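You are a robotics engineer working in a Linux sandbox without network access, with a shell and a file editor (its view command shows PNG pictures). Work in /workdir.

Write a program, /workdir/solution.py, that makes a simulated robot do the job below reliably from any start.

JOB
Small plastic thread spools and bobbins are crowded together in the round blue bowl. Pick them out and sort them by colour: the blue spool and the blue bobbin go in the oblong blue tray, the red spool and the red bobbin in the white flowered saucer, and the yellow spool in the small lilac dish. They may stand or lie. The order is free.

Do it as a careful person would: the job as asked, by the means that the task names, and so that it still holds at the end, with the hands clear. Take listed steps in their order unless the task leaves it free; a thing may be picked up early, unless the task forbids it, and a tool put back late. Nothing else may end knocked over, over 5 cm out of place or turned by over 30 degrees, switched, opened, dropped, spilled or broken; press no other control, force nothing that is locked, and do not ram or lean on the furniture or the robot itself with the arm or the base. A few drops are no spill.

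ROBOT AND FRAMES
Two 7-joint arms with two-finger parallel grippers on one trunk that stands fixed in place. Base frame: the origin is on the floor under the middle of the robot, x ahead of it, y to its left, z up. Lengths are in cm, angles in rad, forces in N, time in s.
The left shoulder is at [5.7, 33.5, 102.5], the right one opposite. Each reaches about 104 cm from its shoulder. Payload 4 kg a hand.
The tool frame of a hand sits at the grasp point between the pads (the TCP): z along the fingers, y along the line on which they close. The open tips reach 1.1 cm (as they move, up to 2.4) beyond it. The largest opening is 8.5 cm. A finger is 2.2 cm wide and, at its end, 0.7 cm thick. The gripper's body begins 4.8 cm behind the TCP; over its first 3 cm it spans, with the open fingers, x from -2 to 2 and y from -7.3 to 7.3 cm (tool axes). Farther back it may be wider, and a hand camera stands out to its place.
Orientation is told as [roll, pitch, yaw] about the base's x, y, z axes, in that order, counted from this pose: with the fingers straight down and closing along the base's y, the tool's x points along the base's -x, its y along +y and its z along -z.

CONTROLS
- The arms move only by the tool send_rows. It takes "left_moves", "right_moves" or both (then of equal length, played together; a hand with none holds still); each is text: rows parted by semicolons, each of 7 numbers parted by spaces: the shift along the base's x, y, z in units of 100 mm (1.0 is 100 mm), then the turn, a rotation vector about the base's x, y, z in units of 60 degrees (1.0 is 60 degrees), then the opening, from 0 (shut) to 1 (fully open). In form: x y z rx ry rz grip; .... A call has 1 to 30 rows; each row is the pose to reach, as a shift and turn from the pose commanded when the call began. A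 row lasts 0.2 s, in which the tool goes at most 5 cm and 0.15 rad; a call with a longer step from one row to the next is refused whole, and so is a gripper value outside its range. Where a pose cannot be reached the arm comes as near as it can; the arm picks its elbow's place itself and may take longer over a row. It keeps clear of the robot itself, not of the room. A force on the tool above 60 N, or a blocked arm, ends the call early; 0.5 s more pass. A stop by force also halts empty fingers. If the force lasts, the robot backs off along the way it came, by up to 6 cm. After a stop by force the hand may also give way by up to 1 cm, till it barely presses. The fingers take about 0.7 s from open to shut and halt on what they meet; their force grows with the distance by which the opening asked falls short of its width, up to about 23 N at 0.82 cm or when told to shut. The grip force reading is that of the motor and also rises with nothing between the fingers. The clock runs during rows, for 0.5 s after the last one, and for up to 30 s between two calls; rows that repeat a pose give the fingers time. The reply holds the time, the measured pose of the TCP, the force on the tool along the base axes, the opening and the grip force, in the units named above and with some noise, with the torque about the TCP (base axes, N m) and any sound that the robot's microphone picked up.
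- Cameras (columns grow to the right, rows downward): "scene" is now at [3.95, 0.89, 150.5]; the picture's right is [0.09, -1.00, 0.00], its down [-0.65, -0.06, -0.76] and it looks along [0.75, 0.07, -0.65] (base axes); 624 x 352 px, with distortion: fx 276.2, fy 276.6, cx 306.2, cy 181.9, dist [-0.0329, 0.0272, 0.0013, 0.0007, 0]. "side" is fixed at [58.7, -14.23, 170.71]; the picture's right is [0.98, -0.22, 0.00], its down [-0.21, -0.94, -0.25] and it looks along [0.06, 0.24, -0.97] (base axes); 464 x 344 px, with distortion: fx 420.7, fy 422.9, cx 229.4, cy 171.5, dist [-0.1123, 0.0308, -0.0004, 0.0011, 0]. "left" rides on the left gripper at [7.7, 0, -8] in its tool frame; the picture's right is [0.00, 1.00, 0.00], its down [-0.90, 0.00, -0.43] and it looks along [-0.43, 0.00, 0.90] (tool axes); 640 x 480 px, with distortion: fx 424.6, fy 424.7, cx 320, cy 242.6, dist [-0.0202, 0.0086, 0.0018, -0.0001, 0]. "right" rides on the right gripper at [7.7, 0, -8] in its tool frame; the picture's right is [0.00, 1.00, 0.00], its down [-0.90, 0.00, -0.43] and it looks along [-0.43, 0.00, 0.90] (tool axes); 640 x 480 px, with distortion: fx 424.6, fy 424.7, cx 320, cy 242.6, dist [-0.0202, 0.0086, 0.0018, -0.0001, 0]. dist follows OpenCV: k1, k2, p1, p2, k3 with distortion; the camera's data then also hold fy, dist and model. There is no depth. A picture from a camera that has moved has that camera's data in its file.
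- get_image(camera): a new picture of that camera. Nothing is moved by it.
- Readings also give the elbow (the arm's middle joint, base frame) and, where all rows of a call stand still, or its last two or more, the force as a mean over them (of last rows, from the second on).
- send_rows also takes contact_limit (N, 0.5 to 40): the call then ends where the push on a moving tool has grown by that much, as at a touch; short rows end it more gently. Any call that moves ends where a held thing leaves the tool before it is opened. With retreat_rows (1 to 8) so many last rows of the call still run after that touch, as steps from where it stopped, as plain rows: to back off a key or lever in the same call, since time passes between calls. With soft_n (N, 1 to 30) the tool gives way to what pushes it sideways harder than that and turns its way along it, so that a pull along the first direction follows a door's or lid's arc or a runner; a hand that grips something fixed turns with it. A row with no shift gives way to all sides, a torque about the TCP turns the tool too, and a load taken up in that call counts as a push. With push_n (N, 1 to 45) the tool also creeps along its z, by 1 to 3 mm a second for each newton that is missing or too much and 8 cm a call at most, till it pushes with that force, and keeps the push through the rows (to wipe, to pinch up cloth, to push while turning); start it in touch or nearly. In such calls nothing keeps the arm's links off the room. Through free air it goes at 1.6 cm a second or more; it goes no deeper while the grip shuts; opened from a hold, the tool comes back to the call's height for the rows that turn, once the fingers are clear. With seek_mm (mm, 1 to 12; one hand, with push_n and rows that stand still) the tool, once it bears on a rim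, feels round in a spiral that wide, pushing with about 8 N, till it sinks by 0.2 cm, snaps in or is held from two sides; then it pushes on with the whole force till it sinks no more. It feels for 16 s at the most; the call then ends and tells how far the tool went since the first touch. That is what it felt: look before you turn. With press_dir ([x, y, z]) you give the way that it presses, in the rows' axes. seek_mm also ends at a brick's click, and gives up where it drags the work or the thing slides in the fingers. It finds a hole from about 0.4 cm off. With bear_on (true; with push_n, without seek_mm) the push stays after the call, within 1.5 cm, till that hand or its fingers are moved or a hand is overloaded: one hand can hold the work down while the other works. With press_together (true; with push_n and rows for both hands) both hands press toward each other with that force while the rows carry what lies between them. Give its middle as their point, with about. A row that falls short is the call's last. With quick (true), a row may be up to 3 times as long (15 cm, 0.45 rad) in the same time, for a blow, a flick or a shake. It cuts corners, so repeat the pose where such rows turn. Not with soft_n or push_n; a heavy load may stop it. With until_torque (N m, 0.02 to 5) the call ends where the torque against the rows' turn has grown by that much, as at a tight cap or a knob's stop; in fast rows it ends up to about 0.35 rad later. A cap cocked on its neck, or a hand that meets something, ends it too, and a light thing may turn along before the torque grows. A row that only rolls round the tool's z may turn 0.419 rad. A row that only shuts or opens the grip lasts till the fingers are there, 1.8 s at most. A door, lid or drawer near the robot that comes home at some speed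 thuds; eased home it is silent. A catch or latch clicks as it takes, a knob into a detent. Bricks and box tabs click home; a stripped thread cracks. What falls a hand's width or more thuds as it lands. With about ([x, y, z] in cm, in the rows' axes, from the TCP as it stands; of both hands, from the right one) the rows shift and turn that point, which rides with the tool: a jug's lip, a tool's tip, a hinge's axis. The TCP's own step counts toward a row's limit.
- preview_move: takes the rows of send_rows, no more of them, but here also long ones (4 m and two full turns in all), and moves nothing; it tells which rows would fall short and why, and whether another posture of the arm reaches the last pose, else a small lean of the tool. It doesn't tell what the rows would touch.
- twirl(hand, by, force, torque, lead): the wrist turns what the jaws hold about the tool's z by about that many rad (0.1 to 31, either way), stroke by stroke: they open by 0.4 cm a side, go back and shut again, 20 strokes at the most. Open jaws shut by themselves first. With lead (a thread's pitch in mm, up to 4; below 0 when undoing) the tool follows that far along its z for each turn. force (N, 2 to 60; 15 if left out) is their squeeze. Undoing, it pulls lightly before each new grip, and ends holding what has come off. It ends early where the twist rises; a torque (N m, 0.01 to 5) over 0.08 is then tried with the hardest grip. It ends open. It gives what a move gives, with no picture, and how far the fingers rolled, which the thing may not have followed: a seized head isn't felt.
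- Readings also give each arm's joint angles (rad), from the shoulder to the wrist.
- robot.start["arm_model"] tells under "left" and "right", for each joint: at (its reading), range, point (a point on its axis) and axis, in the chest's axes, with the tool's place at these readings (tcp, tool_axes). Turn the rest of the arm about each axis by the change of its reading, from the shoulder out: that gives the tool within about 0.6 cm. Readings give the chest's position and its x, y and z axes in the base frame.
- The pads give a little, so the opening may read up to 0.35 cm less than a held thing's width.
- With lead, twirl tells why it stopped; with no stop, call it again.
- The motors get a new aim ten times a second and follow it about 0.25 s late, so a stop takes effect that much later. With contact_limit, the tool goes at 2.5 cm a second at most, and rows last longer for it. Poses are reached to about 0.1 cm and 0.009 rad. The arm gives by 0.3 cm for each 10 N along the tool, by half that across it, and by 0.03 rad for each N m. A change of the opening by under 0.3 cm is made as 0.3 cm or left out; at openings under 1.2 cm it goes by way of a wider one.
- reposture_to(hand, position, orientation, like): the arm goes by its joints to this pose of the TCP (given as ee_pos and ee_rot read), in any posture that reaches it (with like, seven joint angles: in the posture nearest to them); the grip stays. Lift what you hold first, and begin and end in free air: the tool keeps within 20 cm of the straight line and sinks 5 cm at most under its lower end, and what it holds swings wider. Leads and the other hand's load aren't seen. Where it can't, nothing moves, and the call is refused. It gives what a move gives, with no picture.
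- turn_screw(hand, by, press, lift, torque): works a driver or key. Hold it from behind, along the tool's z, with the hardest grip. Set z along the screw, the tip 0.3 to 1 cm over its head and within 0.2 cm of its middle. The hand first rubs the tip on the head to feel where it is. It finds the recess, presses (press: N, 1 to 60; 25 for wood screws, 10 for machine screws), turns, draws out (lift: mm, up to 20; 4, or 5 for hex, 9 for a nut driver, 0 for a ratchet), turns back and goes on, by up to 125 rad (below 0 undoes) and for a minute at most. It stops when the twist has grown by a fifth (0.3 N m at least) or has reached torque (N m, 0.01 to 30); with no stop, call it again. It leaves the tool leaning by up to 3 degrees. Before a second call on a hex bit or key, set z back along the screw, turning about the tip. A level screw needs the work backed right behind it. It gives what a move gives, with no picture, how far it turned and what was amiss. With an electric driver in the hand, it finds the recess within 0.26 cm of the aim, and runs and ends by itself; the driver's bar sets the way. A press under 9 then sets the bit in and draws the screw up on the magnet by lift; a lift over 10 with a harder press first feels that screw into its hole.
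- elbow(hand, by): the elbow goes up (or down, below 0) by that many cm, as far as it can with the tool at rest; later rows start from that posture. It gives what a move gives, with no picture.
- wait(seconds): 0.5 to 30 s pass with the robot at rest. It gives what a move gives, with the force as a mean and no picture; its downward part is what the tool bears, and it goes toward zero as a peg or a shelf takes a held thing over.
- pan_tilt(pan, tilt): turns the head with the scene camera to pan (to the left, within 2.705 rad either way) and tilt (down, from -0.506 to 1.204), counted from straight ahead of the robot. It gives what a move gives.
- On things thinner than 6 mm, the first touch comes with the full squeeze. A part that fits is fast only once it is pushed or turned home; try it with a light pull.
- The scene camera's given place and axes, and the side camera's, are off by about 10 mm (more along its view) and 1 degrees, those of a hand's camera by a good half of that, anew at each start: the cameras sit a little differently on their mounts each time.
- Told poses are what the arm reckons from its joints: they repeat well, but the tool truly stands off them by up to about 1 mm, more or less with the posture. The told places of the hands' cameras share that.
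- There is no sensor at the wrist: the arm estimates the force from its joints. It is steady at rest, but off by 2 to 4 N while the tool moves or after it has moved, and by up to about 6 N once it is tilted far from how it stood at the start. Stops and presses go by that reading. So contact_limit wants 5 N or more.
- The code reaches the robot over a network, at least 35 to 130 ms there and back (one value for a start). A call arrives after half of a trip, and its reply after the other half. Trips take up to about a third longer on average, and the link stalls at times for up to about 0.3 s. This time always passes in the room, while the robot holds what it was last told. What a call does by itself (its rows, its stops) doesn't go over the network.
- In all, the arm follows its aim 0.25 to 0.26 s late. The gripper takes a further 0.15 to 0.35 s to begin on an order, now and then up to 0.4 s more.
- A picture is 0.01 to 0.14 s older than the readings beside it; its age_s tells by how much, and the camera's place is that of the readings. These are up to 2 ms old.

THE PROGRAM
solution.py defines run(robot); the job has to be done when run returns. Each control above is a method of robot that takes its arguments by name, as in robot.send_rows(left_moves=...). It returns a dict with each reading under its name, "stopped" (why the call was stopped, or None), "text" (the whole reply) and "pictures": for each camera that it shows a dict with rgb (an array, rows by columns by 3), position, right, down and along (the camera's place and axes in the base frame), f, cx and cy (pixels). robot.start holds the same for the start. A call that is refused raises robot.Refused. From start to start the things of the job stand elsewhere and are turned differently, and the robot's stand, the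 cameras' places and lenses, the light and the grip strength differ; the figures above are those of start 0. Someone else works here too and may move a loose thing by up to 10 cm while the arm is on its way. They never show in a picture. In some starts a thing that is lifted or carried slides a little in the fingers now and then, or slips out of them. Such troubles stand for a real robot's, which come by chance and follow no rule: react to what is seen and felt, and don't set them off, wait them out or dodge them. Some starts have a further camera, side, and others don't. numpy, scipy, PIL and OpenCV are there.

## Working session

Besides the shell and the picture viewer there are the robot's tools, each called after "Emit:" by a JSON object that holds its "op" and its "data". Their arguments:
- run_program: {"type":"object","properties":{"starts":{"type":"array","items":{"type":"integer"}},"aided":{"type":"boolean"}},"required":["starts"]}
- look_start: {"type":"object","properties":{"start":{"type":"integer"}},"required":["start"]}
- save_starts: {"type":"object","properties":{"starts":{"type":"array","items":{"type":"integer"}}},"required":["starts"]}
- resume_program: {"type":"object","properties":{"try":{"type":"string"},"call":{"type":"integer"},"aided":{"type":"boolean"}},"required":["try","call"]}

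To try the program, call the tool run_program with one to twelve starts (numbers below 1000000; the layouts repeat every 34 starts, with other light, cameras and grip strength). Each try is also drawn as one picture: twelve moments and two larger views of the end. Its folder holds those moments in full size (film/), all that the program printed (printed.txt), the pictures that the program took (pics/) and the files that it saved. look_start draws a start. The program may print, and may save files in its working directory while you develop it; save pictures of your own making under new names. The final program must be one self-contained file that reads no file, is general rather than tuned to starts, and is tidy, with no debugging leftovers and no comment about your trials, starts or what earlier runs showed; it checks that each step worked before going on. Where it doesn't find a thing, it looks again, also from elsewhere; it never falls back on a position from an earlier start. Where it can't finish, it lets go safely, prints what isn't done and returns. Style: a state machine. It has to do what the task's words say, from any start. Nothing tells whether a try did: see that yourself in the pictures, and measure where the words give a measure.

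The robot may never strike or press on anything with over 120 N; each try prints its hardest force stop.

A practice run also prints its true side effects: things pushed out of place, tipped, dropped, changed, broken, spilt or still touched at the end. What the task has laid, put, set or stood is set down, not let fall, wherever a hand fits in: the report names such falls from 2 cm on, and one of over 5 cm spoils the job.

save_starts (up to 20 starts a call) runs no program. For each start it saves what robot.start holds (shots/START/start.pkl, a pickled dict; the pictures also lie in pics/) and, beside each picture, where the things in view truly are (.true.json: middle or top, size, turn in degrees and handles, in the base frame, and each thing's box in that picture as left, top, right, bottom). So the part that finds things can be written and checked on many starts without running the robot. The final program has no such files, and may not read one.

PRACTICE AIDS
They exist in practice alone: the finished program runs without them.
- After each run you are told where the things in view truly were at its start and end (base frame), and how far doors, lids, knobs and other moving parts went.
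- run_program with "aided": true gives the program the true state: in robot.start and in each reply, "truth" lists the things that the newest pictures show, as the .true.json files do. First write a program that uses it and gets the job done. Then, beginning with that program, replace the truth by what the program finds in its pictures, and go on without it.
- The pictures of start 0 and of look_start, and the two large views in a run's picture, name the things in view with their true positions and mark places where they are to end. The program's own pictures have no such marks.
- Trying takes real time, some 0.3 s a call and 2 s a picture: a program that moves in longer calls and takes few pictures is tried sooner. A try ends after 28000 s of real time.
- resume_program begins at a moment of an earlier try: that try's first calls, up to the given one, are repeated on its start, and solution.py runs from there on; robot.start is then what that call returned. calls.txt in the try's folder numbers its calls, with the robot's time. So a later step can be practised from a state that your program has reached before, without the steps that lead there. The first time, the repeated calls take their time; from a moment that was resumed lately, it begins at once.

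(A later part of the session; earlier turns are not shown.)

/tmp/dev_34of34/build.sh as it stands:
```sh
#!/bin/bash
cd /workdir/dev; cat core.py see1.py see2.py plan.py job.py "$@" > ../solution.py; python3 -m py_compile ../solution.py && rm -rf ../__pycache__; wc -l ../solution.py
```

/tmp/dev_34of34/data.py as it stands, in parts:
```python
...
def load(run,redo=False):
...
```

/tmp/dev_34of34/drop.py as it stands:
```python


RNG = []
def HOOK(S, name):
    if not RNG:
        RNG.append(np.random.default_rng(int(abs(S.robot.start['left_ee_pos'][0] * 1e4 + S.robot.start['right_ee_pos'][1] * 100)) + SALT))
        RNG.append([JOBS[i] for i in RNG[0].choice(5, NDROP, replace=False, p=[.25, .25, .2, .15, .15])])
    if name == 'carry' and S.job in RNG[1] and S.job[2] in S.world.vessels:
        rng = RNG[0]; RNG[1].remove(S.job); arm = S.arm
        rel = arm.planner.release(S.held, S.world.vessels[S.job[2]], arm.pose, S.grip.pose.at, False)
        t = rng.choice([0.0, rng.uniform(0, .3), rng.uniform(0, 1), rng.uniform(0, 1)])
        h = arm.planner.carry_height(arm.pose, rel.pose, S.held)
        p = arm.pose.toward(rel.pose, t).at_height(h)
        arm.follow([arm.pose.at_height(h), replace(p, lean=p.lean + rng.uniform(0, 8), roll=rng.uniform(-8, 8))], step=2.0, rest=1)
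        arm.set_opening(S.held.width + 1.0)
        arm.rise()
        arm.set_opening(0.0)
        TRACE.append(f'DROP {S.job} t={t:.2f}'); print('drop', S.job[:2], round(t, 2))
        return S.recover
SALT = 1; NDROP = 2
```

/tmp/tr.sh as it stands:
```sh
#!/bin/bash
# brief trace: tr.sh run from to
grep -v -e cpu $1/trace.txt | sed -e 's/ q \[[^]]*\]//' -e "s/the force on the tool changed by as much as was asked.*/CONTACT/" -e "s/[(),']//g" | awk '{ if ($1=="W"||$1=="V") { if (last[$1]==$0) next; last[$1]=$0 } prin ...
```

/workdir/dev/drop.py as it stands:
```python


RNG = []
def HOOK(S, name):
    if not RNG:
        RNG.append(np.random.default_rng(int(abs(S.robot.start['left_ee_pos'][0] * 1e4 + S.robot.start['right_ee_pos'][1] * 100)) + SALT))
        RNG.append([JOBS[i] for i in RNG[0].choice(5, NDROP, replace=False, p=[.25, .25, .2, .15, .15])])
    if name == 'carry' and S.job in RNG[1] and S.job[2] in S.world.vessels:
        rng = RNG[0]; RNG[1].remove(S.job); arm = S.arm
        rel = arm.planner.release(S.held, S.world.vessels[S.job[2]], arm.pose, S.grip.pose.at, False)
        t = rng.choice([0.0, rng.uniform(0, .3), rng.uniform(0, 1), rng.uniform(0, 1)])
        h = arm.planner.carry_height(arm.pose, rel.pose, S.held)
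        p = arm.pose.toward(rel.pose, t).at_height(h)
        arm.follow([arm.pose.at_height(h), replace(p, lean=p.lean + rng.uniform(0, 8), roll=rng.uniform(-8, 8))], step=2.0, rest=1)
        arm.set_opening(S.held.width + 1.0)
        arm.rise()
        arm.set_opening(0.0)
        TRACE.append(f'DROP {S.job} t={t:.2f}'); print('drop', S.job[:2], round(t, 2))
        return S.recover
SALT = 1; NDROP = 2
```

Emit:
{"op": "run_program", "data": {"starts": [160,139,142,150]}}

```text
start 160: the program ran to its end; ended at 241 s after 116 calls; force stops 0; side effects: none; picture: runs/025_start160/film.png
truly, at the start (base frame, cm): thread spool middle [69.4, -2.9, 78.1], turned -90.0 degrees; bobbin tray top [78.4, -19.8, 75.2], turned -74.0 degrees; thread spool middle [69.4, 2.5, 78.1], turned -90.0 degrees; pin saucer top [69.5, 22.1, 75.6], turned 150.0 degrees; thread spool middle [71.7, -0.2, 78.1], turned -90.0 degrees; lilac dish top [81.3, -8.1, 75.4], turned 111.0 degrees; wound bobbin middle [66.5, -1.8, 76.0], turned -90.0 degrees; wound bobbin middle [66.5, 1.4, 76.0], turned -90.0 degrees; flowered saucer middle [69.5, 22.1, 76.4], turned 150.0 degrees; button bowl middle [69.0, -0.2, 76.7], turned -90.0 degrees; thread spool middle [82.5, 9.8, 77.7], turned -90.0 degrees; bobbin tray middle [78.4, -19.8, 75.8], turned -74.0 degrees
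truly, at the end (base frame, cm): thread spool middle [80.6, -19.3, 78.1], turned -140.0 degrees; bobbin tray top [78.4, -19.8, 75.2], turned -74.0 degrees; thread spool middle [69.6, 24.0, 78.4], turned -31.0 degrees; pin saucer top [69.5, 22.1, 75.6], turned 150.0 degrees; thread spool middle [81.3, -8.1, 78.1], turned -71.0 degrees; lilac dish top [81.3, -8.1, 75.4], turned 111.0 degrees; wound bobbin middle [77.2, -20.0, 76.0], turned -108.0 degrees; wound bobbin middle [69.4, 20.1, 76.2], turned -127.0 degrees; flowered saucer middle [69.5, 22.1, 76.4], turned 150.0 degrees
All five are sorted.

start 139: the program ran to its end; ended at 246 s after 116 calls; force stops 0; side effects: none; picture: runs/025_start139/film.png
truly, at the start (base frame, cm): thread spool middle [69.4, -2.9, 78.1], turned -90.0 degrees; bobbin tray top [78.7, -16.3, 75.2], turned 42.0 degrees; thread spool middle [69.4, 2.5, 78.1], turned -90.0 degrees; pin saucer top [75.9, 20.7, 75.6], turned -174.0 degrees; thread spool middle [71.7, -0.2, 78.1], turned -90.0 degrees; lilac dish top [81.6, -2.4, 75.4], turned -110.0 degrees; wound bobbin middle [66.5, -1.8, 76.0], turned -90.0 degrees; wound bobbin middle [66.5, 1.4, 76.0], turned -90.0 degrees; flowered saucer middle [75.9, 20.7, 76.4], turned -174.0 degrees; thread spool middle [82.5, 9.8, 77.7], turned -90.0 degrees; button bowl middle [69.0, -0.2, 76.7], turned -90.0 degrees; lint roller middle [90.0, 37.0, 77.6], turned -87.0 degrees
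truly, at the end (base frame, cm): thread spool middle [80.0, -18.1, 78.1], turned -138.0 degrees; bobbin tray top [78.6, -16.3, 75.2], turned 42.0 degrees; thread spool middle [75.9, 22.6, 78.4], turned -38.0 degrees; pin saucer top [75.9, 20.7, 75.6], turned -174.0 degrees; thread spool middle [81.6, -2.2, 78.1], turned -68.0 degrees; lilac dish top [81.6, -2.4, 75.4], turned -110.0 degrees; wound bobbin middle [77.2, -14.6, 76.0], turned -159.0 degrees; wound bobbin middle [74.5, 19.5, 76.2], turned 9.0 degrees; flowered saucer middle [75.9, 20.7, 76.4], turned -174.0 degrees
All five are sorted.

start 142: the program ran to its end; ended at 251 s after 118 calls; force stops 0; side effects: none; picture: runs/025_start142/film.png
truly, at the start (base frame, cm): thread spool middle [69.4, -2.9, 78.1], turned -90.0 degrees; bobbin tray top [77.5, -21.6, 75.2], turned -8.0 degrees; thread spool middle [69.4, 2.5, 78.1], turned -90.0 degrees; pin saucer top [70.5, 23.1, 75.6], turned -121.0 degrees; thread spool middle [71.7, -0.2, 78.1], turned -90.0 degrees; lilac dish top [81.4, -2.8, 75.4], turned -95.0 degrees; wound bobbin middle [66.5, -1.8, 76.0], turned -90.0 degrees; wound bobbin middle [66.5, 1.4, 76.0], turned -90.0 degrees; flowered saucer middle [70.5, 23.1, 76.4], turned -121.0 degrees; button bowl middle [69.0, -0.2, 76.7], turned -90.0 degrees; thread spool middle [82.5, 9.8, 77.7], turned -90.0 degrees
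truly, at the end (base frame, cm): thread spool middle [77.1, -23.8, 78.1], turned -143.0 degrees; bobbin tray top [77.5, -21.6, 75.2], turned -8.0 degrees; thread spool middle [70.5, 25.0, 78.4], turned -30.0 degrees; pin saucer top [70.5, 23.1, 75.6], turned -121.0 degrees; thread spool middle [81.4, -2.7, 78.1], turned -68.0 degrees; lilac dish top [81.4, -2.8, 75.4], turned -95.0 degrees; wound bobbin middle [77.9, -18.3, 76.0], turned -25.0 degrees; wound bobbin middle [70.4, 21.1, 76.2], turned -126.0 degrees; flowered saucer middle [70.5, 23.1, 76.4], turned -121.0 degrees
All five are sorted.

start 150: the program ran to its end; ended at 252 s after 117 calls; force stops 0; side effects: none; picture: runs/025_start150/film.png
truly, at the start (base frame, cm): thread spool middle [69.4, -2.9, 78.1], turned -90.0 degrees; bobbin tray top [78.1, -17.3, 75.2], turned 73.0 degrees; thread spool middle [69.4, 2.5, 78.1], turned -90.0 degrees; pin saucer top [74.0, 27.9, 75.6], turned 160.0 degrees; thread spool middle [71.7, -0.2, 78.1], turned -90.0 degrees; lilac dish top [82.0, -5.2, 75.4], turned -90.0 degrees; wound bobbin middle [66.5, -1.8, 76.0], turned -90.0 degrees; wound bobbin middle [66.5, 1.4, 76.0], turned -90.0 degrees; button bowl middle [69.0, -0.2, 76.7], turned -90.0 degrees; flowered saucer middle [74.0, 27.9, 76.4], turned 160.0 degrees; bobbin tray middle [78.1, -17.3, 75.8], turned 73.0 degrees; lilac dish middle [82.0, -5.2, 76.1], turned -90.0 degrees; thread spool middle [82.5, 9.8, 77.7], turned -90.0 degrees
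truly, at the end (base frame, cm): thread spool middle [80.4, -17.9, 78.1], turned -140.0 degrees; bobbin tray top [78.1, -17.3, 75.2], turned 73.0 degrees; thread spool middle [74.1, 29.9, 78.4], turned -25.0 degrees; pin saucer top [74.0, 27.9, 75.6], turned 160.0 degrees; thread spool middle [82.0, -5.3, 78.1], turned -70.0 degrees; lilac dish top [82.0, -5.2, 75.4], turned -90.0 degrees; wound bobbin middle [76.0, -16.6, 76.0], turned -135.0 degrees; wound bobbin middle [74.1, 26.0, 76.2], turned -136.0 degrees; flowered saucer middle [74.0, 27.9, 76.4], turned 160.0 degrees
All five are sorted.
```

```bash
cd /workdir; for r in runs/025*; do echo $r; /tmp/tr.sh $r | grep -E -A4 "^      R " | grep -E " R |CONTACT" | cut -c1-120; done; dev/build.sh devlog.py drop.py
```

```text
runs/025_start139
      R [ 80.26 -17.96  80.35] b12 l15 o3.9 c0.80
    89.6 send right pos [80.25 -18.03 80.53] open 2.61 F [0.0 2.6 2.0] stopped in row 7 right hand: CONTACT
      R [76.01 22.62 80.77] b-9 l10 o3.9 c1.75
    126.9 send left pos [75.97 22.61 80.78] open 2.61 F [-0.6 -0.1 1.2] stopped in row 8 left hand: CONTACT
      R [81.29 -2.44 79.91] b22 l25 o3.4 c0.82
    153.8 send right pos [81.24 -2.45 79.86] open 2.67 F [1.4 4.0 2.2] stopped in row 8 right hand: CONTACT
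      R [74.3  19.2  78.27] b48 l8 o2.7 c0.58
    193.2 send left pos [74.21 19.22 78.29] open 2.04 F [1.2 -1.5 2.3] stopped in row 8 left hand: CONTACT
      R [ 76.9  -14.27  77.94] b-45 l13 o2.7 c0.67
    225.3 send right pos [76.89 -14.31 78.07] open 1.92 F [2.3 1.4 0.2] stopped in row 9 right hand: CONTACT
runs/025_start142
      R [ 77.25 -23.71  80.3 ] b8 l10 o3.9 c0.80
    90.5 send right pos [77.32 -23.76 80.5] open 2.59 F [-0.2 -0.2 2.1] stopped in row 9 right hand: CONTACT
      R [70.33 25.02 80.71] b-8 l5 o3.9 c1.75
    128.6 send left pos [70.4 25.01 80.81] open 2.53 F [-0.1 0.8 -0.2] stopped in row 9 left hand: CONTACT
      R [81.02 -2.77 79.83] b22 l25 o3.4 c0.82
    156.2 send right pos [81.08 -2.75 79.87] open 2.69 F [0.8 -0.5 2.5] stopped in row 9 right hand: CONTACT
      R [70.41 21.23 78.1 ] b-86 l0 o2.7 c0.57
    195.2 send left pos [70.41 21.2 78.15] open 2.03 F [-1.4 0.1 1.0] stopped in row 9 left hand: CONTACT
      R [ 77.72 -18.68  77.87] b72 l13 o2.7 c0.50
    231.3 send right pos [77.72 -18.75 78.02] open 2.03 F [0.1 -0.4 1.6] stopped in row 9 right hand: CONTACT
runs/025_start150
      R [ 80.46 -17.89  80.41] b12 l15 o3.9 c0.80
    91.2 send right pos [80.53 -17.91 80.64] open 2.58 F [-0.4 1.2 1.7] stopped in row 9 right hand: CONTACT
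      R [73.91 29.79 80.83] b-3 l5 o3.9 c1.75
    130.0 send left pos [73.86 29.79 80.74] open 2.47 F [1.3 0.0 0.5] stopped in row 9 left hand: CONTACT
      R [81.81 -5.3  79.96] b20 l25 o3.4 c0.82
    159.6 send right pos [81.9 -5.34 79.91] open 2.7 F [-2.0 1.1 3.1] stopped in row 10 right hand: CONTACT
      R [74.05 25.9  78.22] b-96 l0 o2.7 c0.54
    199.4 send left pos [74.06 25.86 78.27] open 2.05 F [0.3 1.5 1.4] stopped in row 8 left hand: CONTACT
      R [ 75.96 -16.68  77.91] b-17 l5 o2.7 c0.70
    233.0 send right pos [75.84 -16.62 78.1] open 1.98 F [0.0 1.0 1.6] stopped in row 8 right hand: CONTACT
runs/025_start160
      R [ 80.61 -19.23  80.31] b11 l15 o3.9 c0.80
    88.8 send right pos [80.69 -19.24 80.53] open 2.61 F [0.3 1.2 0.4] stopped in row 8 right hand: CONTACT
      R [69.35 23.97 80.73] b-9 l5 o3.9 c1.75
    125.9 send left pos [69.42 23.99 80.79] open 2.49 F [0.4 0.0 1.1] stopped in row 9 left hand: CONTACT
      R [80.94 -8.16 79.89] b19 l20 o3.4 c0.80
    152.1 send right pos [80.99 -8.15 79.84] open 2.67 F [0.7 -1.3 -1.2] stopped in row 10 right hand: CONTACT
      R [69.39 20.15 78.12] b-87 l0 o2.7 c0.57
    190.2 send left pos [69.32 20.12 78.18] open 2.04 F [0.3 0.0 0.1] stopped in row 9 left hand: CONTACT
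      R [ 77.09 -20.1   77.81] b11 l5 o2.7 c0.64
    225.0 send right pos [77.03 -20.06 77.96] open 1.95 F [2.4 0.5 0.1] stopped in row 8 right hand: CONTACT
1551 ../solution.py
```

Emit:
{"op": "run_program", "data": {"starts": [80,81,82,83,84,85,86,92], "aided": true}}

```text
start 80: the program ran to its end; ended at 326 s after 141 calls; force stops 0; side effects: none; picture: runs/026_start80/film.png
truly, at the start (base frame, cm): thread spool middle [74.4, -2.9, 78.1], turned -90.0 degrees; bobbin tray top [76.0, -14.7, 75.2], turned 172.0 degrees; thread spool middle [74.4, 2.5, 78.1], turned -90.0 degrees; pin saucer top [80.1, 27.8, 75.6], turned -10.0 degrees; thread spool middle [76.7, -0.2, 78.1], turned -90.0 degrees; lilac dish top [87.0, -5.2, 75.4], turned -90.0 degrees; wound bobbin middle [71.5, -1.8, 76.0], turned -90.0 degrees; wound bobbin middle [71.5, 1.4, 76.0], turned -90.0 degrees
truly, at the end (base frame, cm): thread spool middle [73.9, -7.5, 76.2], turned -89.0 degrees; bobbin tray top [76.0, -15.0, 75.2], turned 173.0 degrees; thread spool middle [80.0, 29.6, 78.4], turned -27.0 degrees; pin saucer top [80.0, 27.8, 75.6], turned -10.0 degrees; thread spool middle [87.0, -5.3, 78.1], turned -55.0 degrees; lilac dish top [87.0, -5.2, 75.4], turned -90.0 degrees; wound bobbin middle [75.9, -15.9, 76.0], turned -86.0 degrees; wound bobbin middle [78.5, 26.1, 76.2], turned 31.0 degrees; flowered saucer middle [80.0, 27.8, 76.4], turned -10.0 degrees
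drop ('spool', 'blue') 0.54
drop ('spool', 'yellow') 0.1
Not done: the blue spool is not seen in the tray.

start 81: the program ran to its end; ended at 293 s after 147 calls; force stops 0; side effects: none; picture: runs/026_start81/film.png
truly, at the start (base frame, cm): thread spool middle [74.4, -2.9, 78.1], turned -90.0 degrees; bobbin tray top [78.6, -20.1, 75.2], turned 163.0 degrees; thread spool middle [74.4, 2.5, 78.1], turned -90.0 degrees; pin saucer top [77.7, 20.7, 75.6], turned -2.0 degrees; thread spool middle [76.7, -0.2, 78.1], turned -90.0 degrees; lilac dish top [87.3, -7.9, 75.4], turned -179.0 degrees; wound bobbin middle [71.5, -1.8, 76.0], turned -90.0 degrees; wound bobbin middle [71.5, 1.4, 76.0], turned -90.0 degrees; flowered saucer middle [77.7, 20.7, 76.4], turned -2.0 degrees; button bowl middle [74.0, -0.2, 76.7], turned -90.0 degrees; bobbin tray middle [78.6, -20.1, 75.8], turned 163.0 degrees; thread spool middle [87.5, 9.8, 77.7], turned -90.0 degrees
truly, at the end (base frame, cm): thread spool middle [78.3, -21.6, 76.6], turned -50.0 degrees; bobbin tray top [78.8, -20.2, 75.2], turned 163.0 degrees; thread spool middle [77.7, 22.5, 78.4], turned -38.0 degrees; pin saucer top [77.7, 20.7, 75.6], turned -2.0 degrees; thread spool middle [87.3, -8.1, 78.1], turned -73.0 degrees; lilac dish top [87.3, -7.9, 75.4], turned -179.0 degrees; wound bobbin middle [79.6, -17.1, 76.0], turned -42.0 degrees; wound bobbin middle [76.5, 19.2, 76.2], turned 101.0 degrees
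drop ('spool', 'blue') 0.19
drop ('bobbin', 'red') 0.33
All five are sorted.

start 82: the program ran to its end; ended at 297 s after 149 calls; force stops 0; side effects: none; picture: runs/026_start82/film.png
truly, at the start (base frame, cm): thread spool middle [69.4, -2.9, 78.1], turned -90.0 degrees; bobbin tray top [78.1, -17.3, 75.2], turned 73.0 degrees; thread spool middle [69.4, 2.5, 78.1], turned -90.0 degrees; pin saucer top [74.0, 27.9, 75.6], turned 160.0 degrees; thread spool middle [71.7, -0.2, 78.1], turned -90.0 degrees; lilac dish top [82.0, -5.2, 75.4], turned -90.0 degrees; wound bobbin middle [66.5, -1.8, 76.0], turned -90.0 degrees; wound bobbin middle [66.5, 1.4, 76.0], turned -90.0 degrees; flowered saucer middle [74.0, 27.9, 76.4], turned 160.0 degrees; button bowl middle [69.0, -0.2, 76.7], turned -90.0 degrees; thread spool middle [82.5, 9.8, 77.7], turned -90.0 degrees; bobbin tray middle [78.1, -17.3, 75.8], turned 73.0 degrees
truly, at the end (base frame, cm): thread spool middle [80.2, -17.8, 78.1], turned -148.0 degrees; bobbin tray top [78.1, -17.3, 75.2], turned 73.0 degrees; thread spool middle [73.9, 29.9, 78.4], turned -25.0 degrees; pin saucer top [74.0, 27.9, 75.6], turned 160.0 degrees; thread spool middle [82.0, -5.1, 77.2], turned 148.0 degrees; lilac dish top [82.0, -5.2, 75.4], turned -90.0 degrees; wound bobbin middle [75.9, -16.7, 76.0], turned -115.0 degrees; wound bobbin middle [73.9, 26.0, 76.2], turned 60.0 degrees; flowered saucer middle [74.0, 27.9, 76.4], turned 160.0 degrees
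drop ('spool', 'yellow') 0.25
drop ('bobbin', 'blue') 0.0
All five are sorted.

start 83: the program ran to its end; ended at 343 s after 162 calls; force stops 0; side effects: none; picture: runs/026_start83/film.png
truly, at the start (base frame, cm): thread spool middle [74.4, -2.9, 78.1], turned -90.0 degrees; bobbin tray top [81.0, -18.6, 75.2], turned 70.0 degrees; thread spool middle [74.4, 2.5, 78.1], turned -90.0 degrees; pin saucer top [74.2, 21.5, 75.6], turned 173.0 degrees; thread spool middle [76.7, -0.2, 78.1], turned -90.0 degrees; lilac dish top [87.0, -5.2, 75.4], turned -90.0 degrees; wound bobbin middle [71.5, -1.8, 76.0], turned -90.0 degrees; wound bobbin middle [71.5, 1.4, 76.0], turned -90.0 degrees; flowered saucer middle [74.2, 21.5, 76.4], turned 173.0 degrees; button bowl middle [74.0, -0.2, 76.7], turned -90.0 degrees
truly, at the end (base frame, cm): thread spool middle [82.0, -19.0, 76.6], turned 160.0 degrees; bobbin tray top [80.4, -18.5, 75.2], turned 70.0 degrees; thread spool middle [74.1, 23.2, 78.4], turned -38.0 degrees; pin saucer top [74.2, 21.5, 75.6], turned 173.0 degrees; thread spool middle [87.0, -5.3, 77.0], turned 48.0 degrees; lilac dish top [87.0, -5.3, 75.4], turned -90.0 degrees; wound bobbin middle [78.4, -17.8, 76.0], turned -136.0 degrees; wound bobbin middle [74.1, 19.5, 76.2], turned -112.0 degrees; flowered saucer middle [74.2, 21.5, 76.4], turned 173.0 degrees
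drop ('spool', 'blue') 0.87
drop ('spool', 'yellow') 0.29
All five are sorted.

start 84: the program ran to its end; ended at 351 s after 164 calls; force stops 0; side effects: none; picture: runs/026_start84/film.png
truly, at the start (base frame, cm): thread spool middle [64.4, 2.1, 78.1], turned -90.0 degrees; bobbin tray top [73.3, -8.4, 75.2], turned 75.0 degrees; thread spool middle [64.4, 7.5, 78.1], turned -90.0 degrees; pin saucer top [63.3, 28.9, 75.6], turned -104.0 degrees; thread spool middle [66.7, 4.8, 78.1], turned -90.0 degrees; lilac dish top [75.5, 2.1, 75.4], turned -78.0 degrees; wound bobbin middle [61.5, 3.2, 76.0], turned -90.0 degrees; wound bobbin middle [61.5, 6.4, 76.0], turned -90.0 degrees; flowered saucer middle [63.3, 28.9, 76.4], turned -104.0 degrees; bobbin tray middle [73.3, -8.4, 75.8], turned 75.0 degrees; button bowl middle [64.0, 4.8, 76.7], turned -90.0 degrees; thread spool middle [77.5, 14.8, 77.7], turned -90.0 degrees; lilac dish middle [75.5, 2.1, 76.1], turned -78.0 degrees
truly, at the end (base frame, cm): thread spool middle [75.5, -9.0, 78.1], turned -139.0 degrees; bobbin tray top [73.3, -8.4, 75.2], turned 75.0 degrees; thread spool middle [63.4, 29.9, 77.0], turned -33.0 degrees; pin saucer top [63.3, 28.9, 75.6], turned -104.0 degrees; thread spool middle [67.5, 7.2, 78.2], turned -116.0 degrees; lilac dish top [75.5, 2.1, 75.4], turned -78.0 degrees; wound bobbin middle [70.9, -8.1, 76.0], turned -147.0 degrees; wound bobbin middle [64.8, 27.6, 76.2], turned -114.0 degrees; flowered saucer middle [63.3, 28.9, 76.4], turned -104.0 degrees
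drop ('spool', 'red') 0.0
drop ('spool', 'yellow') 0.0
Not done: the yellow spool is not seen in the dish.

start 85: the program ran to its end; ended at 317 s after 156 calls; force stops 0; side effects: none; picture: runs/026_start85/film.png
truly, at the start (base frame, cm): thread spool middle [74.4, -2.9, 78.1], turned -90.0 degrees; bobbin tray top [82.4, -18.0, 75.2], turned 176.0 degrees; thread spool middle [74.4, 2.5, 78.1], turned -90.0 degrees; pin saucer top [75.8, 21.0, 75.6], turned -105.0 degrees; thread spool middle [76.7, -0.2, 78.1], turned -90.0 degrees; lilac dish top [87.0, -5.2, 75.4], turned -90.0 degrees; wound bobbin middle [71.5, -1.8, 76.0], turned -90.0 degrees; wound bobbin middle [71.5, 1.4, 76.0], turned -90.0 degrees; flowered saucer middle [75.8, 21.0, 76.4], turned -105.0 degrees; button bowl middle [74.0, -0.2, 76.7], turned -90.0 degrees; bobbin tray middle [82.4, -18.0, 75.8], turned 176.0 degrees
truly, at the end (base frame, cm): thread spool middle [82.1, -20.3, 78.1], turned -149.0 degrees; bobbin tray top [82.3, -18.1, 75.2], turned 176.0 degrees; thread spool middle [76.0, 23.0, 78.4], turned -37.0 degrees; pin saucer top [75.8, 21.0, 75.6], turned -105.0 degrees; thread spool middle [87.0, -5.2, 76.9], turned -74.0 degrees; lilac dish top [87.0, -5.2, 75.4], turned -90.0 degrees; wound bobbin middle [81.3, -15.6, 76.0], turned -130.0 degrees; wound bobbin middle [74.5, 19.8, 76.2], turned 57.0 degrees; flowered saucer middle [75.8, 21.0, 76.4], turned -105.0 degrees
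drop ('spool', 'yellow') 0.23
drop ('bobbin', 'red') 0.0
All five are sorted.

start 86: the program ran to its end; ended at 342 s after 157 calls; force stops 0; side effects: none; picture: runs/026_start86/film.png
truly, at the start (base frame, cm): thread spool middle [69.4, -7.9, 78.1], turned -90.0 degrees; bobbin tray top [75.6, -29.2, 75.2], turned -148.0 degrees; thread spool middle [69.4, -2.5, 78.1], turned -90.0 degrees; pin saucer top [71.0, 12.8, 75.6], turned -90.0 degrees; thread spool middle [71.7, -5.2, 78.1], turned -90.0 degrees; lilac dish top [82.5, -14.1, 75.4], turned 177.0 degrees; wound bobbin middle [66.5, -6.8, 76.0], turned -90.0 degrees; wound bobbin middle [66.5, -3.6, 76.0], turned -90.0 degrees; flowered saucer middle [71.0, 12.8, 76.4], turned -90.0 degrees; button bowl middle [69.0, -5.2, 76.7], turned -90.0 degrees; thread spool middle [82.5, 4.8, 77.7], turned -90.0 degrees; bobbin tray middle [75.6, -29.2, 75.8], turned -148.0 degrees
truly, at the end (base frame, cm): thread spool middle [76.8, -30.9, 78.1], turned -157.0 degrees; bobbin tray top [75.6, -29.2, 75.2], turned -148.0 degrees; thread spool middle [71.0, 14.6, 78.4], turned -32.0 degrees; pin saucer top [71.0, 12.8, 75.6], turned -90.0 degrees; thread spool middle [82.5, -14.1, 78.1], turned -76.0 degrees; lilac dish top [82.5, -14.1, 75.4], turned 177.0 degrees; wound bobbin middle [74.9, -28.1, 76.0], turned -175.0 degrees; wound bobbin middle [70.8, 10.7, 76.2], turned -171.0 degrees; bobbin tray middle [75.6, -29.2, 75.8], turned -148.0 degrees
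drop ('spool', 'red') 0.0
drop ('bobbin', 'red') 0.05
All five are sorted.

start 92: the program ran to its end; ended at 297 s after 145 calls; force stops 0; side effects: none; picture: runs/026_start92/film.png
truly, at the start (base frame, cm): thread spool middle [69.4, -2.9, 78.1], turned -90.0 degrees; bobbin tray top [78.4, -19.8, 75.2], turned -74.0 degrees; thread spool middle [69.4, 2.5, 78.1], turned -90.0 degrees; pin saucer top [69.5, 22.1, 75.6], turned 150.0 degrees; thread spool middle [71.7, -0.2, 78.1], turned -90.0 degrees; lilac dish top [81.3, -8.1, 75.4], turned 111.0 degrees; wound bobbin middle [66.5, -1.8, 76.0], turned -90.0 degrees; wound bobbin middle [66.5, 1.4, 76.0], turned -90.0 degrees; flowered saucer middle [69.5, 22.1, 76.4], turned 150.0 degrees; button bowl middle [69.0, -0.2, 76.7], turned -90.0 degrees; thread spool middle [82.5, 9.8, 77.7], turned -90.0 degrees
truly, at the end (base frame, cm): thread spool middle [80.5, -19.3, 78.1], turned -171.0 degrees; bobbin tray top [78.4, -19.8, 75.2], turned -74.0 degrees; thread spool middle [69.6, 24.1, 78.4], turned -30.0 degrees; pin saucer top [69.5, 22.1, 75.6], turned 150.0 degrees; thread spool middle [81.4, -8.1, 78.1], turned -72.0 degrees; lilac dish top [81.3, -8.1, 75.4], turned 111.0 degrees; wound bobbin middle [77.4, -20.1, 76.0], turned -107.0 degrees; wound bobbin middle [69.4, 20.0, 76.2], turned -157.0 degrees; flowered saucer middle [69.5, 22.1, 76.4], turned 150.0 degrees
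drop ('spool', 'blue') 0.02
drop ('bobbin', 'red') 0.27
All five are sorted.
```

```bash
cd /workdir; /tmp/tr.sh runs/026_start80 | awk '/DROP/{f=1} f' | grep -E "^[a-zD]|pic| W " | cut -c1-220 | head -70; echo ......; /tmp/tr.sh runs/026_start84 | awk '/DROP spool yellow|DROP Job.*yellow/{f=1} f' | grep -E "^[a-zD]|pic| W | G " | cut -c1-240 | head -90; cat /tmp/show.py /tmp/mont.py
```

```text
DROP Jobkind=spool colour=blue vessel=tray t=0.54
recover spool blue tray right
    pic 13
      W s yellow [76.7 -0.4 78.1] | s red [74.4 2.4 78.1] | b blue [71.4 -1.9 75.9] | b red [71.4 1.3 75.9] | s green [87.5 9.5 77.7] | s blue [74.7 -7.2 77.8] ax[-0.42 0.52 0.74]
choose spool blue tray right
approach spool blue tray right
    pic 14
      W s yellow [76.7 -0.3 78.1] | s red [74.4 2.4 78.1] | b blue [71.4 -1.9 75.9] | b red [71.4 1.3 75.9] | s green [87.5 9.5 77.7] | s blue [75.0 -7.8 77.8] ax[-0.47 0.47 0.74]
choose spool blue tray right
approach spool blue tray right
    pic 15
      W s yellow [76.7 -0.3 78.1] | s red [74.4 2.4 78.1] | b blue [71.4 -1.9 75.9] | b red [71.5 1.3 75.9] | s green [87.5 9.5 77.7] | s blue [74.6 -7.3 77.8] ax[-0.43 0.51 0.74]
choose spool blue tray right
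approach spool blue tray right
    pic 16
      W s yellow [76.7 -0.3 78.1] | s red [74.4 2.4 78.1] | b blue [71.4 -1.9 75.9] | b red [71.5 1.3 75.9] | s green [87.5 9.5 77.7] | s blue [74.7 -7.4 77.8] ax[-0.45 0.49 0.74]
choose spool blue tray right
approach spool blue tray right
    pic 17
      W s yellow [76.7 -0.3 78.1] | s red [74.4 2.4 78.1] | b blue [71.4 -1.9 75.9] | b red [71.5 1.3 75.9] | s green [87.5 9.5 77.7] | s blue [74.6 -7.4 77.8] ax[-0.44 0.5 0.74]
choose spool blue tray right
approach spool blue tray right
    pic 18
      W s yellow [76.7 -0.4 78.1] | s red [74.4 2.4 78.1] | b blue [71.4 -1.9 75.9] | b red [71.4 1.3 75.9] | s green [87.5 9.5 77.7] | s None [73.5 -6.2 78.1] | s blue [75.7 -8.6 77.8] ax[-
choose spool blue tray right
approach spool blue tray right
    pic 19
      W s yellow [76.6 -0.3 78.1] | s red [74.3 2.4 78.1] | b blue [71.4 -1.9 75.9] | b red [71.4 1.3 75.9] | s green [87.5 9.5 77.7] | s blue [74.7 -7.2 77.8] ax[-0.44 0.5 0.74]
choose spool blue tray right
approach spool red saucer left
    pic 20
      W s yellow [76.6 -0.5 78.1] | s red [74.3 2.2 78.1] | b blue [71.4 -2.0 75.9] | b red [71.4 1.1 75.9] | s green [87.5 9.5 77.7] | s None [73.5 -6.8 77.7]
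hover spool red saucer left
    pic 21
      W s yellow [76.6 -0.4 78.1] | s red [74.3 2.4 78.1] | b blue [71.4 -1.9 75.9] | b red [71.4 1.1 75.9] | s green [87.5 9.5 77.7] | s blue [73.4 -6.5 77.7]
descend spool red saucer left
grasp spool red saucer left
lift spool red saucer left
    pic 22
      W s yellow [76.6 -0.4 78.1] | b blue [71.4 -2.0 75.9] | b red [71.4 1.1 75.9] | s green [87.5 9.5 77.7] | s blue [73.4 -6.6 77.7]
carry spool red saucer left
    pic 23
set_down spool red saucer left
verify spool red saucer left
    pic 24
      W s yellow [76.6 -0.4 78.1] | b blue [71.4 -2.0 75.9] | b red [71.4 1.1 75.9] | s green [87.5 9.5 77.7] | s blue [73.4 -6.6 77.7] | s red [80.0 29.3 78.3]
choose spool red saucer left
approach spool yellow dish right
    pic 25
      W s yellow [76.6 -0.3 78.1] | b blue [71.4 -2.0 75.9] | b red [71.4 1.3 75.9] | s green [87.5 9.5 77.7] | s blue [73.5 -6.6 77.7] | s red [80.0 29.3 78.3]
hover spool yellow dish right
    pic 26
      W s yellow [76.6 -0.3 78.1] | b blue [71.4 -1.9 75.9] | b red [71.4 1.3 75.9] | s green [87.5 9.5 77.7] | s blue [73.5 -6.6 77.7] | s red [80.0 29.3 78.3]
descend spool yellow dish right
grasp spool yellow dish right
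lift spool yellow dish right
    pic 27
      W b red [71.4 1.3 75.9] | s green [87.5 9.5 77.7] | s blue [73.5 -6.6 77.7] | s red [80.0 29.3 78.3]
carry spool yellow dish right
DROP Jobkind=spool colour=yellow vessel=dish t=0.10
recover spool yellow dish right
    pic 28
      W b red [71.4 1.3 75.9] | s green [87.5 9.5 77.7] | s red [80.0 29.3 78.3] | s None [77.3 -0.9 78.1] | b None [71.4 -1.9 75.9] | s blue [74.9 -8.1 77.8] ax[0.43 -0.51 -0.74]
choose spool yellow dish right
inspect spool yellow dish right
    pic 29
      W b red [71.5 1.3 75.9] | s green [87.5 9.5 77.7] | s red [80.0 29.3 78.3] | s yellow [77.4 -0.9 78.1] | b None [71.5 -1.9 75.9] | s blue [74.6 -6.9 78.2] ax[-0.44 0.5 0.74]
choose spool yellow dish right
approach spool yellow dish right
    pic 30
......
DROP Jobkind=spool colour=yellow vessel=dish t=0.00
recover spool yellow dish left
    pic 27
      W s green [77.6 14.7 77.6] | b None [49.1 14.9 75.5] | s blue [75.5 -9.0 77.8] | b red [61.2 6.3 75.9] | s red [63.5 29.8 76.7] ax[0.55 0.83 0.0] | b None [61.1 1.9 75.9] | s yellow [6
choose spool yellow dish left
approach spool yellow dish left
    pic 28
      W s green [77.6 14.7 77.6] | b None [49.1 14.9 75.5] | s blue [75.5 -9.0 77.8] | s red [63.5 29.8 76.7] ax[0.55 0.83 0.0] | b None [61.2 1.9 75.9] | s yellow [67.5 7.1 78.2] ax[-0.49 -
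hover spool yellow dish left
    pic 29
      W s green [77.6 14.7 77.6] | b None [49.1 14.9 75.5] | s blue [75.5 -9.0 77.8] | s red [63.5 29.8 76.7] ax[0.55 0.83 0.0] | b blue [61.2 1.9 75.9] | s None [69.0 8.5 77.6]
      G [66.56  4.76 79.92] b-0 l15 r0 o4.2 c1.04
choose spool yellow dish left
inspect spool yellow dish left
    pic 30
      W s green [77.6 14.8 77.6] | b None [49.1 14.9 75.5] | s blue [75.5 -9.0 77.8] | s red [63.5 29.8 76.7] ax[0.55 0.83 0.0] | b blue [61.2 1.9 75.9] | s None [69.0 8.5 77.6] | b red [61.
choose spool yellow dish left
approach spool yellow dish left
    pic 31
      W s green [77.6 14.8 77.6] | b None [49.1 14.9 75.5] | s blue [75.6 -9.3 77.8] | s red [63.5 29.8 76.7] ax[0.55 0.83 0.0] | b blue [61.1 1.9 75.9] | s yellow [68.9 8.4 78.0]
hover spool yellow dish left
    pic 32
      W s green [77.6 14.8 77.6] | b None [49.1 14.9 75.5] | s blue [75.6 -9.3 77.8] | s red [63.5 29.8 76.7] ax[0.55 0.83 0.0] | b blue [61.1 1.9 75.9] | s yellow [69.0 8.2 78.0]
      G [68.81  8.3  79.92] b-40 l15 r0 o4.2 c1.27
descend spool yellow dish left
choose spool yellow dish left
approach spool yellow dish left
    pic 33
      W s green [77.6 14.8 77.6] | b None [49.1 14.9 75.5] | s blue [75.6 -9.3 77.8] | s red [63.5 29.8 76.7] ax[0.55 0.83 0.0] | b blue [61.1 1.9 75.9] | s yellow [69.0 8.5 78.0] | b None [
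hover spool yellow dish left
    pic 34
      W s green [77.6 14.7 77.6] | b None [49.1 14.9 75.5] | s blue [75.6 -9.3 77.8] | s red [63.5 29.8 76.7] ax[0.55 0.83 0.0] | b blue [61.2 1.9 75.9] | s yellow [69.1 8.3 78.0] | b None [
      G [68.98  8.47 79.92] b-40 l15 r0 o4.2 c1.27
descend spool yellow dish left
choose spool yellow dish left
approach spool yellow dish left
    pic 35
      W s green [77.6 14.8 77.6] | b None [49.1 14.9 75.5] | s blue [75.6 -9.3 77.8] | s red [63.5 29.8 76.7] ax[0.55 0.83 0.0] | b blue [61.2 1.9 75.9] | s yellow [69.0 8.5 77.6] | b None [
hover spool yellow dish left
    pic 36
      W s green [77.6 14.8 77.6] | b None [49.1 14.9 75.5] | s blue [75.6 -9.3 77.8] | s red [63.5 29.8 76.7] ax[0.55 0.83 0.0] | b blue [61.2 2.0 75.9] | s yellow [69.2 8.4 78.0] | b None [
      G [69.    8.54 79.52] b-40 l15 r0 o4.2 c1.18
descend spool yellow dish left
choose spool yellow dish left
approach spool yellow dish left
    pic 37
      W s green [77.6 14.8 77.6] | b None [49.1 14.9 75.5] | s blue [75.6 -9.3 77.8] | s red [63.5 29.8 76.7] ax[0.55 0.83 0.0] | b blue [61.2 2.0 75.9] | s yellow [69.0 8.5 77.6]
hover spool yellow dish left
    pic 38
      W s green [77.6 14.8 77.6] | b None [49.1 14.9 75.5] | s blue [75.6 -9.3 77.8] | s red [63.5 29.8 76.7] ax[0.55 0.83 0.0] | b blue [61.2 2.0 75.9] | s yellow [69.2 8.3 78.0]
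      G [69.    8.48 79.52] b-40 l15 r0 o4.2 c1.18
descend spool yellow dish left
choose spool yellow dish left
approach spool yellow dish left
    pic 39
      W s green [77.6 14.8 77.6] | b None [49.1 14.9 75.5] | s blue [75.6 -9.3 77.8] | s red [63.5 29.8 76.7] ax[0.55 0.83 0.0] | b blue [61.2 2.0 75.9] | s yellow [69.1 8.5 78.0] | b None [
hover spool yellow dish left
    pic 40
      W s green [77.6 14.8 77.6] | b None [49.1 14.9 75.5] | s blue [75.6 -9.3 77.8] | s red [63.5 29.8 76.7] ax[0.55 0.83 0.0] | b blue [61.2 2.0 75.9] | s yellow [69.2 8.3 78.0] | b None [
      G [69.07  8.45 79.92] b-40 l15 r0 o4.2 c1.27
descend spool yellow dish left
choose spool yellow dish left
inspect spool yellow dish left
    pic 41
      W s green [77.6 14.8 77.6] | s blue [75.6 -9.3 77.8] | s red [63.5 29.8 76.7] ax[0.55 0.83 0.0] | b blue [61.2 2.0 75.9] | s yellow [69.2 8.3 78.0] | b None [61.4 6.4 75.9]
choose spool yellow dish left
inspect spool yellow dish left
    pic 42
      W s green [77.6 14.7 77.6] | s blue [75.6 -9.3 77.8] | s red [63.5 29.8 76.7] ax[0.55 0.83 0.0] | b blue [61.4 2.0 75.9] | s yellow [69.2 8.4 77.6] | b red [61.4 6.4 75.9]
choose spool yellow dish left
approach bobbin red saucer left
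    pic 43
      W s green [77.6 14.7 77.6] | s blue [75.6 -9.3 77.8] | s red [63.5 29.8 76.7] ax[0.55 0.83 0.0] | b blue [61.4 2.0 75.9] | b red [61.4 6.4 75.9] | s yellow [67.6 6.8 76.5] ax[-0.85 -0.
hover bobbin red saucer left
    pic 44
      W s green [77.6 14.7 77.6] | s blue [75.6 -9.3 77.8] | s red [63.5 29.8 76.7] ax[0.55 0.83 0.0] | b blue [61.4 2.0 75.9] | b red [61.4 6.4 75.9] | s yellow [67.7 7.3 78.2] ax[0.5 0.44 
      G [61.51  6.36 78.09] b-30 l10 r0 o2.9 c0.55
descend bobbin red saucer left
grasp bobbin red saucer left
lift bobbin red saucer left
    pic 45
      W s green [77.6 14.7 77.6] | s blue [75.6 -9.3 77.8] | s red [63.5 29.8 76.7] ax[0.55 0.83 0.0] | b blue [61.4 2.0 75.9] | s yellow [67.7 7.3 78.2] ax[0.5 0.44 0.74]
carry bobbin red saucer left
    pic 46
set_down bobbin red saucer left
verify bobbin red saucer left
    pic 47
      W s green [77.6 14.7 77.6] | s blue [75.6 -9.3 77.8] | s red [63.4 29.8 76.7] ax[0.55 0.83 0.0] | b blue [61.4 2.0 75.9] | s yellow [67.7 7.3 78.2] ax[0.5 0.44 0.74] | b red [64.8 27.6
choose bobbin red saucer left
approach bobbin blue tray right
exec(open('/workdir/dev/data.py').read())
ims=[]
for a in sys.argv[1:]:
    run,i=a.split(':'); L,lens,z=load3('/workdir/runs/'+run); e=L[int(i)]; v=mkview(e,lens[e['hand']]); W=true_world(L,z)
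    if e['held']: v.paint(v.free,Reel(*e['held']).out_of_hand(v.tool).points(),14)
    S=standing_reels(v,W); W.reels=list(S); F=fallen_reels(v,W)
    im=np.clip(v.rgb*(0.6+0.4*v.free[...,None]),0,255).astype(np.uint8)
    for r in S:
        for p in v.pixels(face_outline(r,r.size.radius)[0]): cv2.circle(im,tuple(map(int,p)),1,(255,0,255),-1)
    for r in F:
        for p in v.pixels(thread_outline(r,v.at)[0]): cv2.circle(im,tuple(map(int,p)),1,(0,255,0),-1)
    cv2.putText(im,a,(5,20),0,.6,(255,255,0),2); ims.append(im)
while len(ims)%3: ims.append(ims[0]*0)
cv2.imwrite('/tmp/v/m.png',np.vstack([np.hstack(ims[i:i+3]) for i in range(0,len(ims),3)])[...,::-1])
exec(open('/workdir/dev/data.py').read())
run=sys.argv[1]; L=pickle.load(open(run+'/log.pkl','rb'))
print([(i,e['hand'][0],e['tag']) for i,e in enumerate(L)])
idx=[int(a) for a in sys.argv[2:]]
ims=[L[i]['pic']['rgb'].copy() for i in idx]
for i,im in zip(idx,ims): cv2.putText(im,f"{i} {L[i]['hand']} {L[i]['tag']}",(5,20),0,.7,(255,255,0),2)
while len(ims)%3: ims.append(ims[0]*0)
cv2.imwrite('/tmp/v/m.png',np.vstack([np.hstack(ims[i:i+3]) for i in range(0,len(ims),3)])[...,::-1])
```

```bash
cd /workdir; python3 /tmp/show.py 026_start80:13 026_start80:14 026_start80:20 026_start84:28 026_start84:29 026_start84:31; python3 - <<'E'
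import pickle
for r,ii in (('026_start80',(13,20)),('026_start84',(28,31,36))):
    L=pickle.load(open(f'/workdir/runs/{r}/log.pkl','rb'))
    for i in ii: print(r,i,[(t['centre'],t['yaw'],t['tilt']) for t in L[i]['truth'] if t['name']=='thread spool'])
E
```

```text
026_start80 13 [([74.8, -7.3, 79.1], -101.0, 37), ([74.4, 2.5, 78.1], -90.0, 0), ([76.7, -0.2, 78.1], -90.0, 0), ([87.5, 9.8, 77.7], -90.0, 0)]
026_start80 20 [([74.8, -7.3, 79.1], -101.0, 37), ([74.4, 2.5, 78.1], -90.0, 0), ([76.7, -0.2, 78.1], -90.0, 0), ([87.5, 9.8, 77.7], -90.0, 0)]
026_start84 28 [([75.5, -9.0, 78.1], -139.0, 0), ([63.4, 29.9, 77.0], -33.0, 91), ([67.4, 7.1, 78.3], -110.0, 44), ([77.5, 14.8, 77.7], -90.0, 0)]
026_start84 31 [([75.5, -9.0, 78.1], -139.0, 0), ([63.4, 29.9, 77.0], -33.0, 91), ([67.4, 7.1, 78.3], -110.0, 44), ([77.5, 14.8, 77.7], -90.0, 0)]
026_start84 36 [([75.5, -9.0, 78.1], -139.0, 0), ([63.4, 29.9, 77.0], -33.0, 91), ([67.4, 7.2, 78.2], -116.0, 46), ([77.5, 14.8, 77.7], -90.0, 0)]
```

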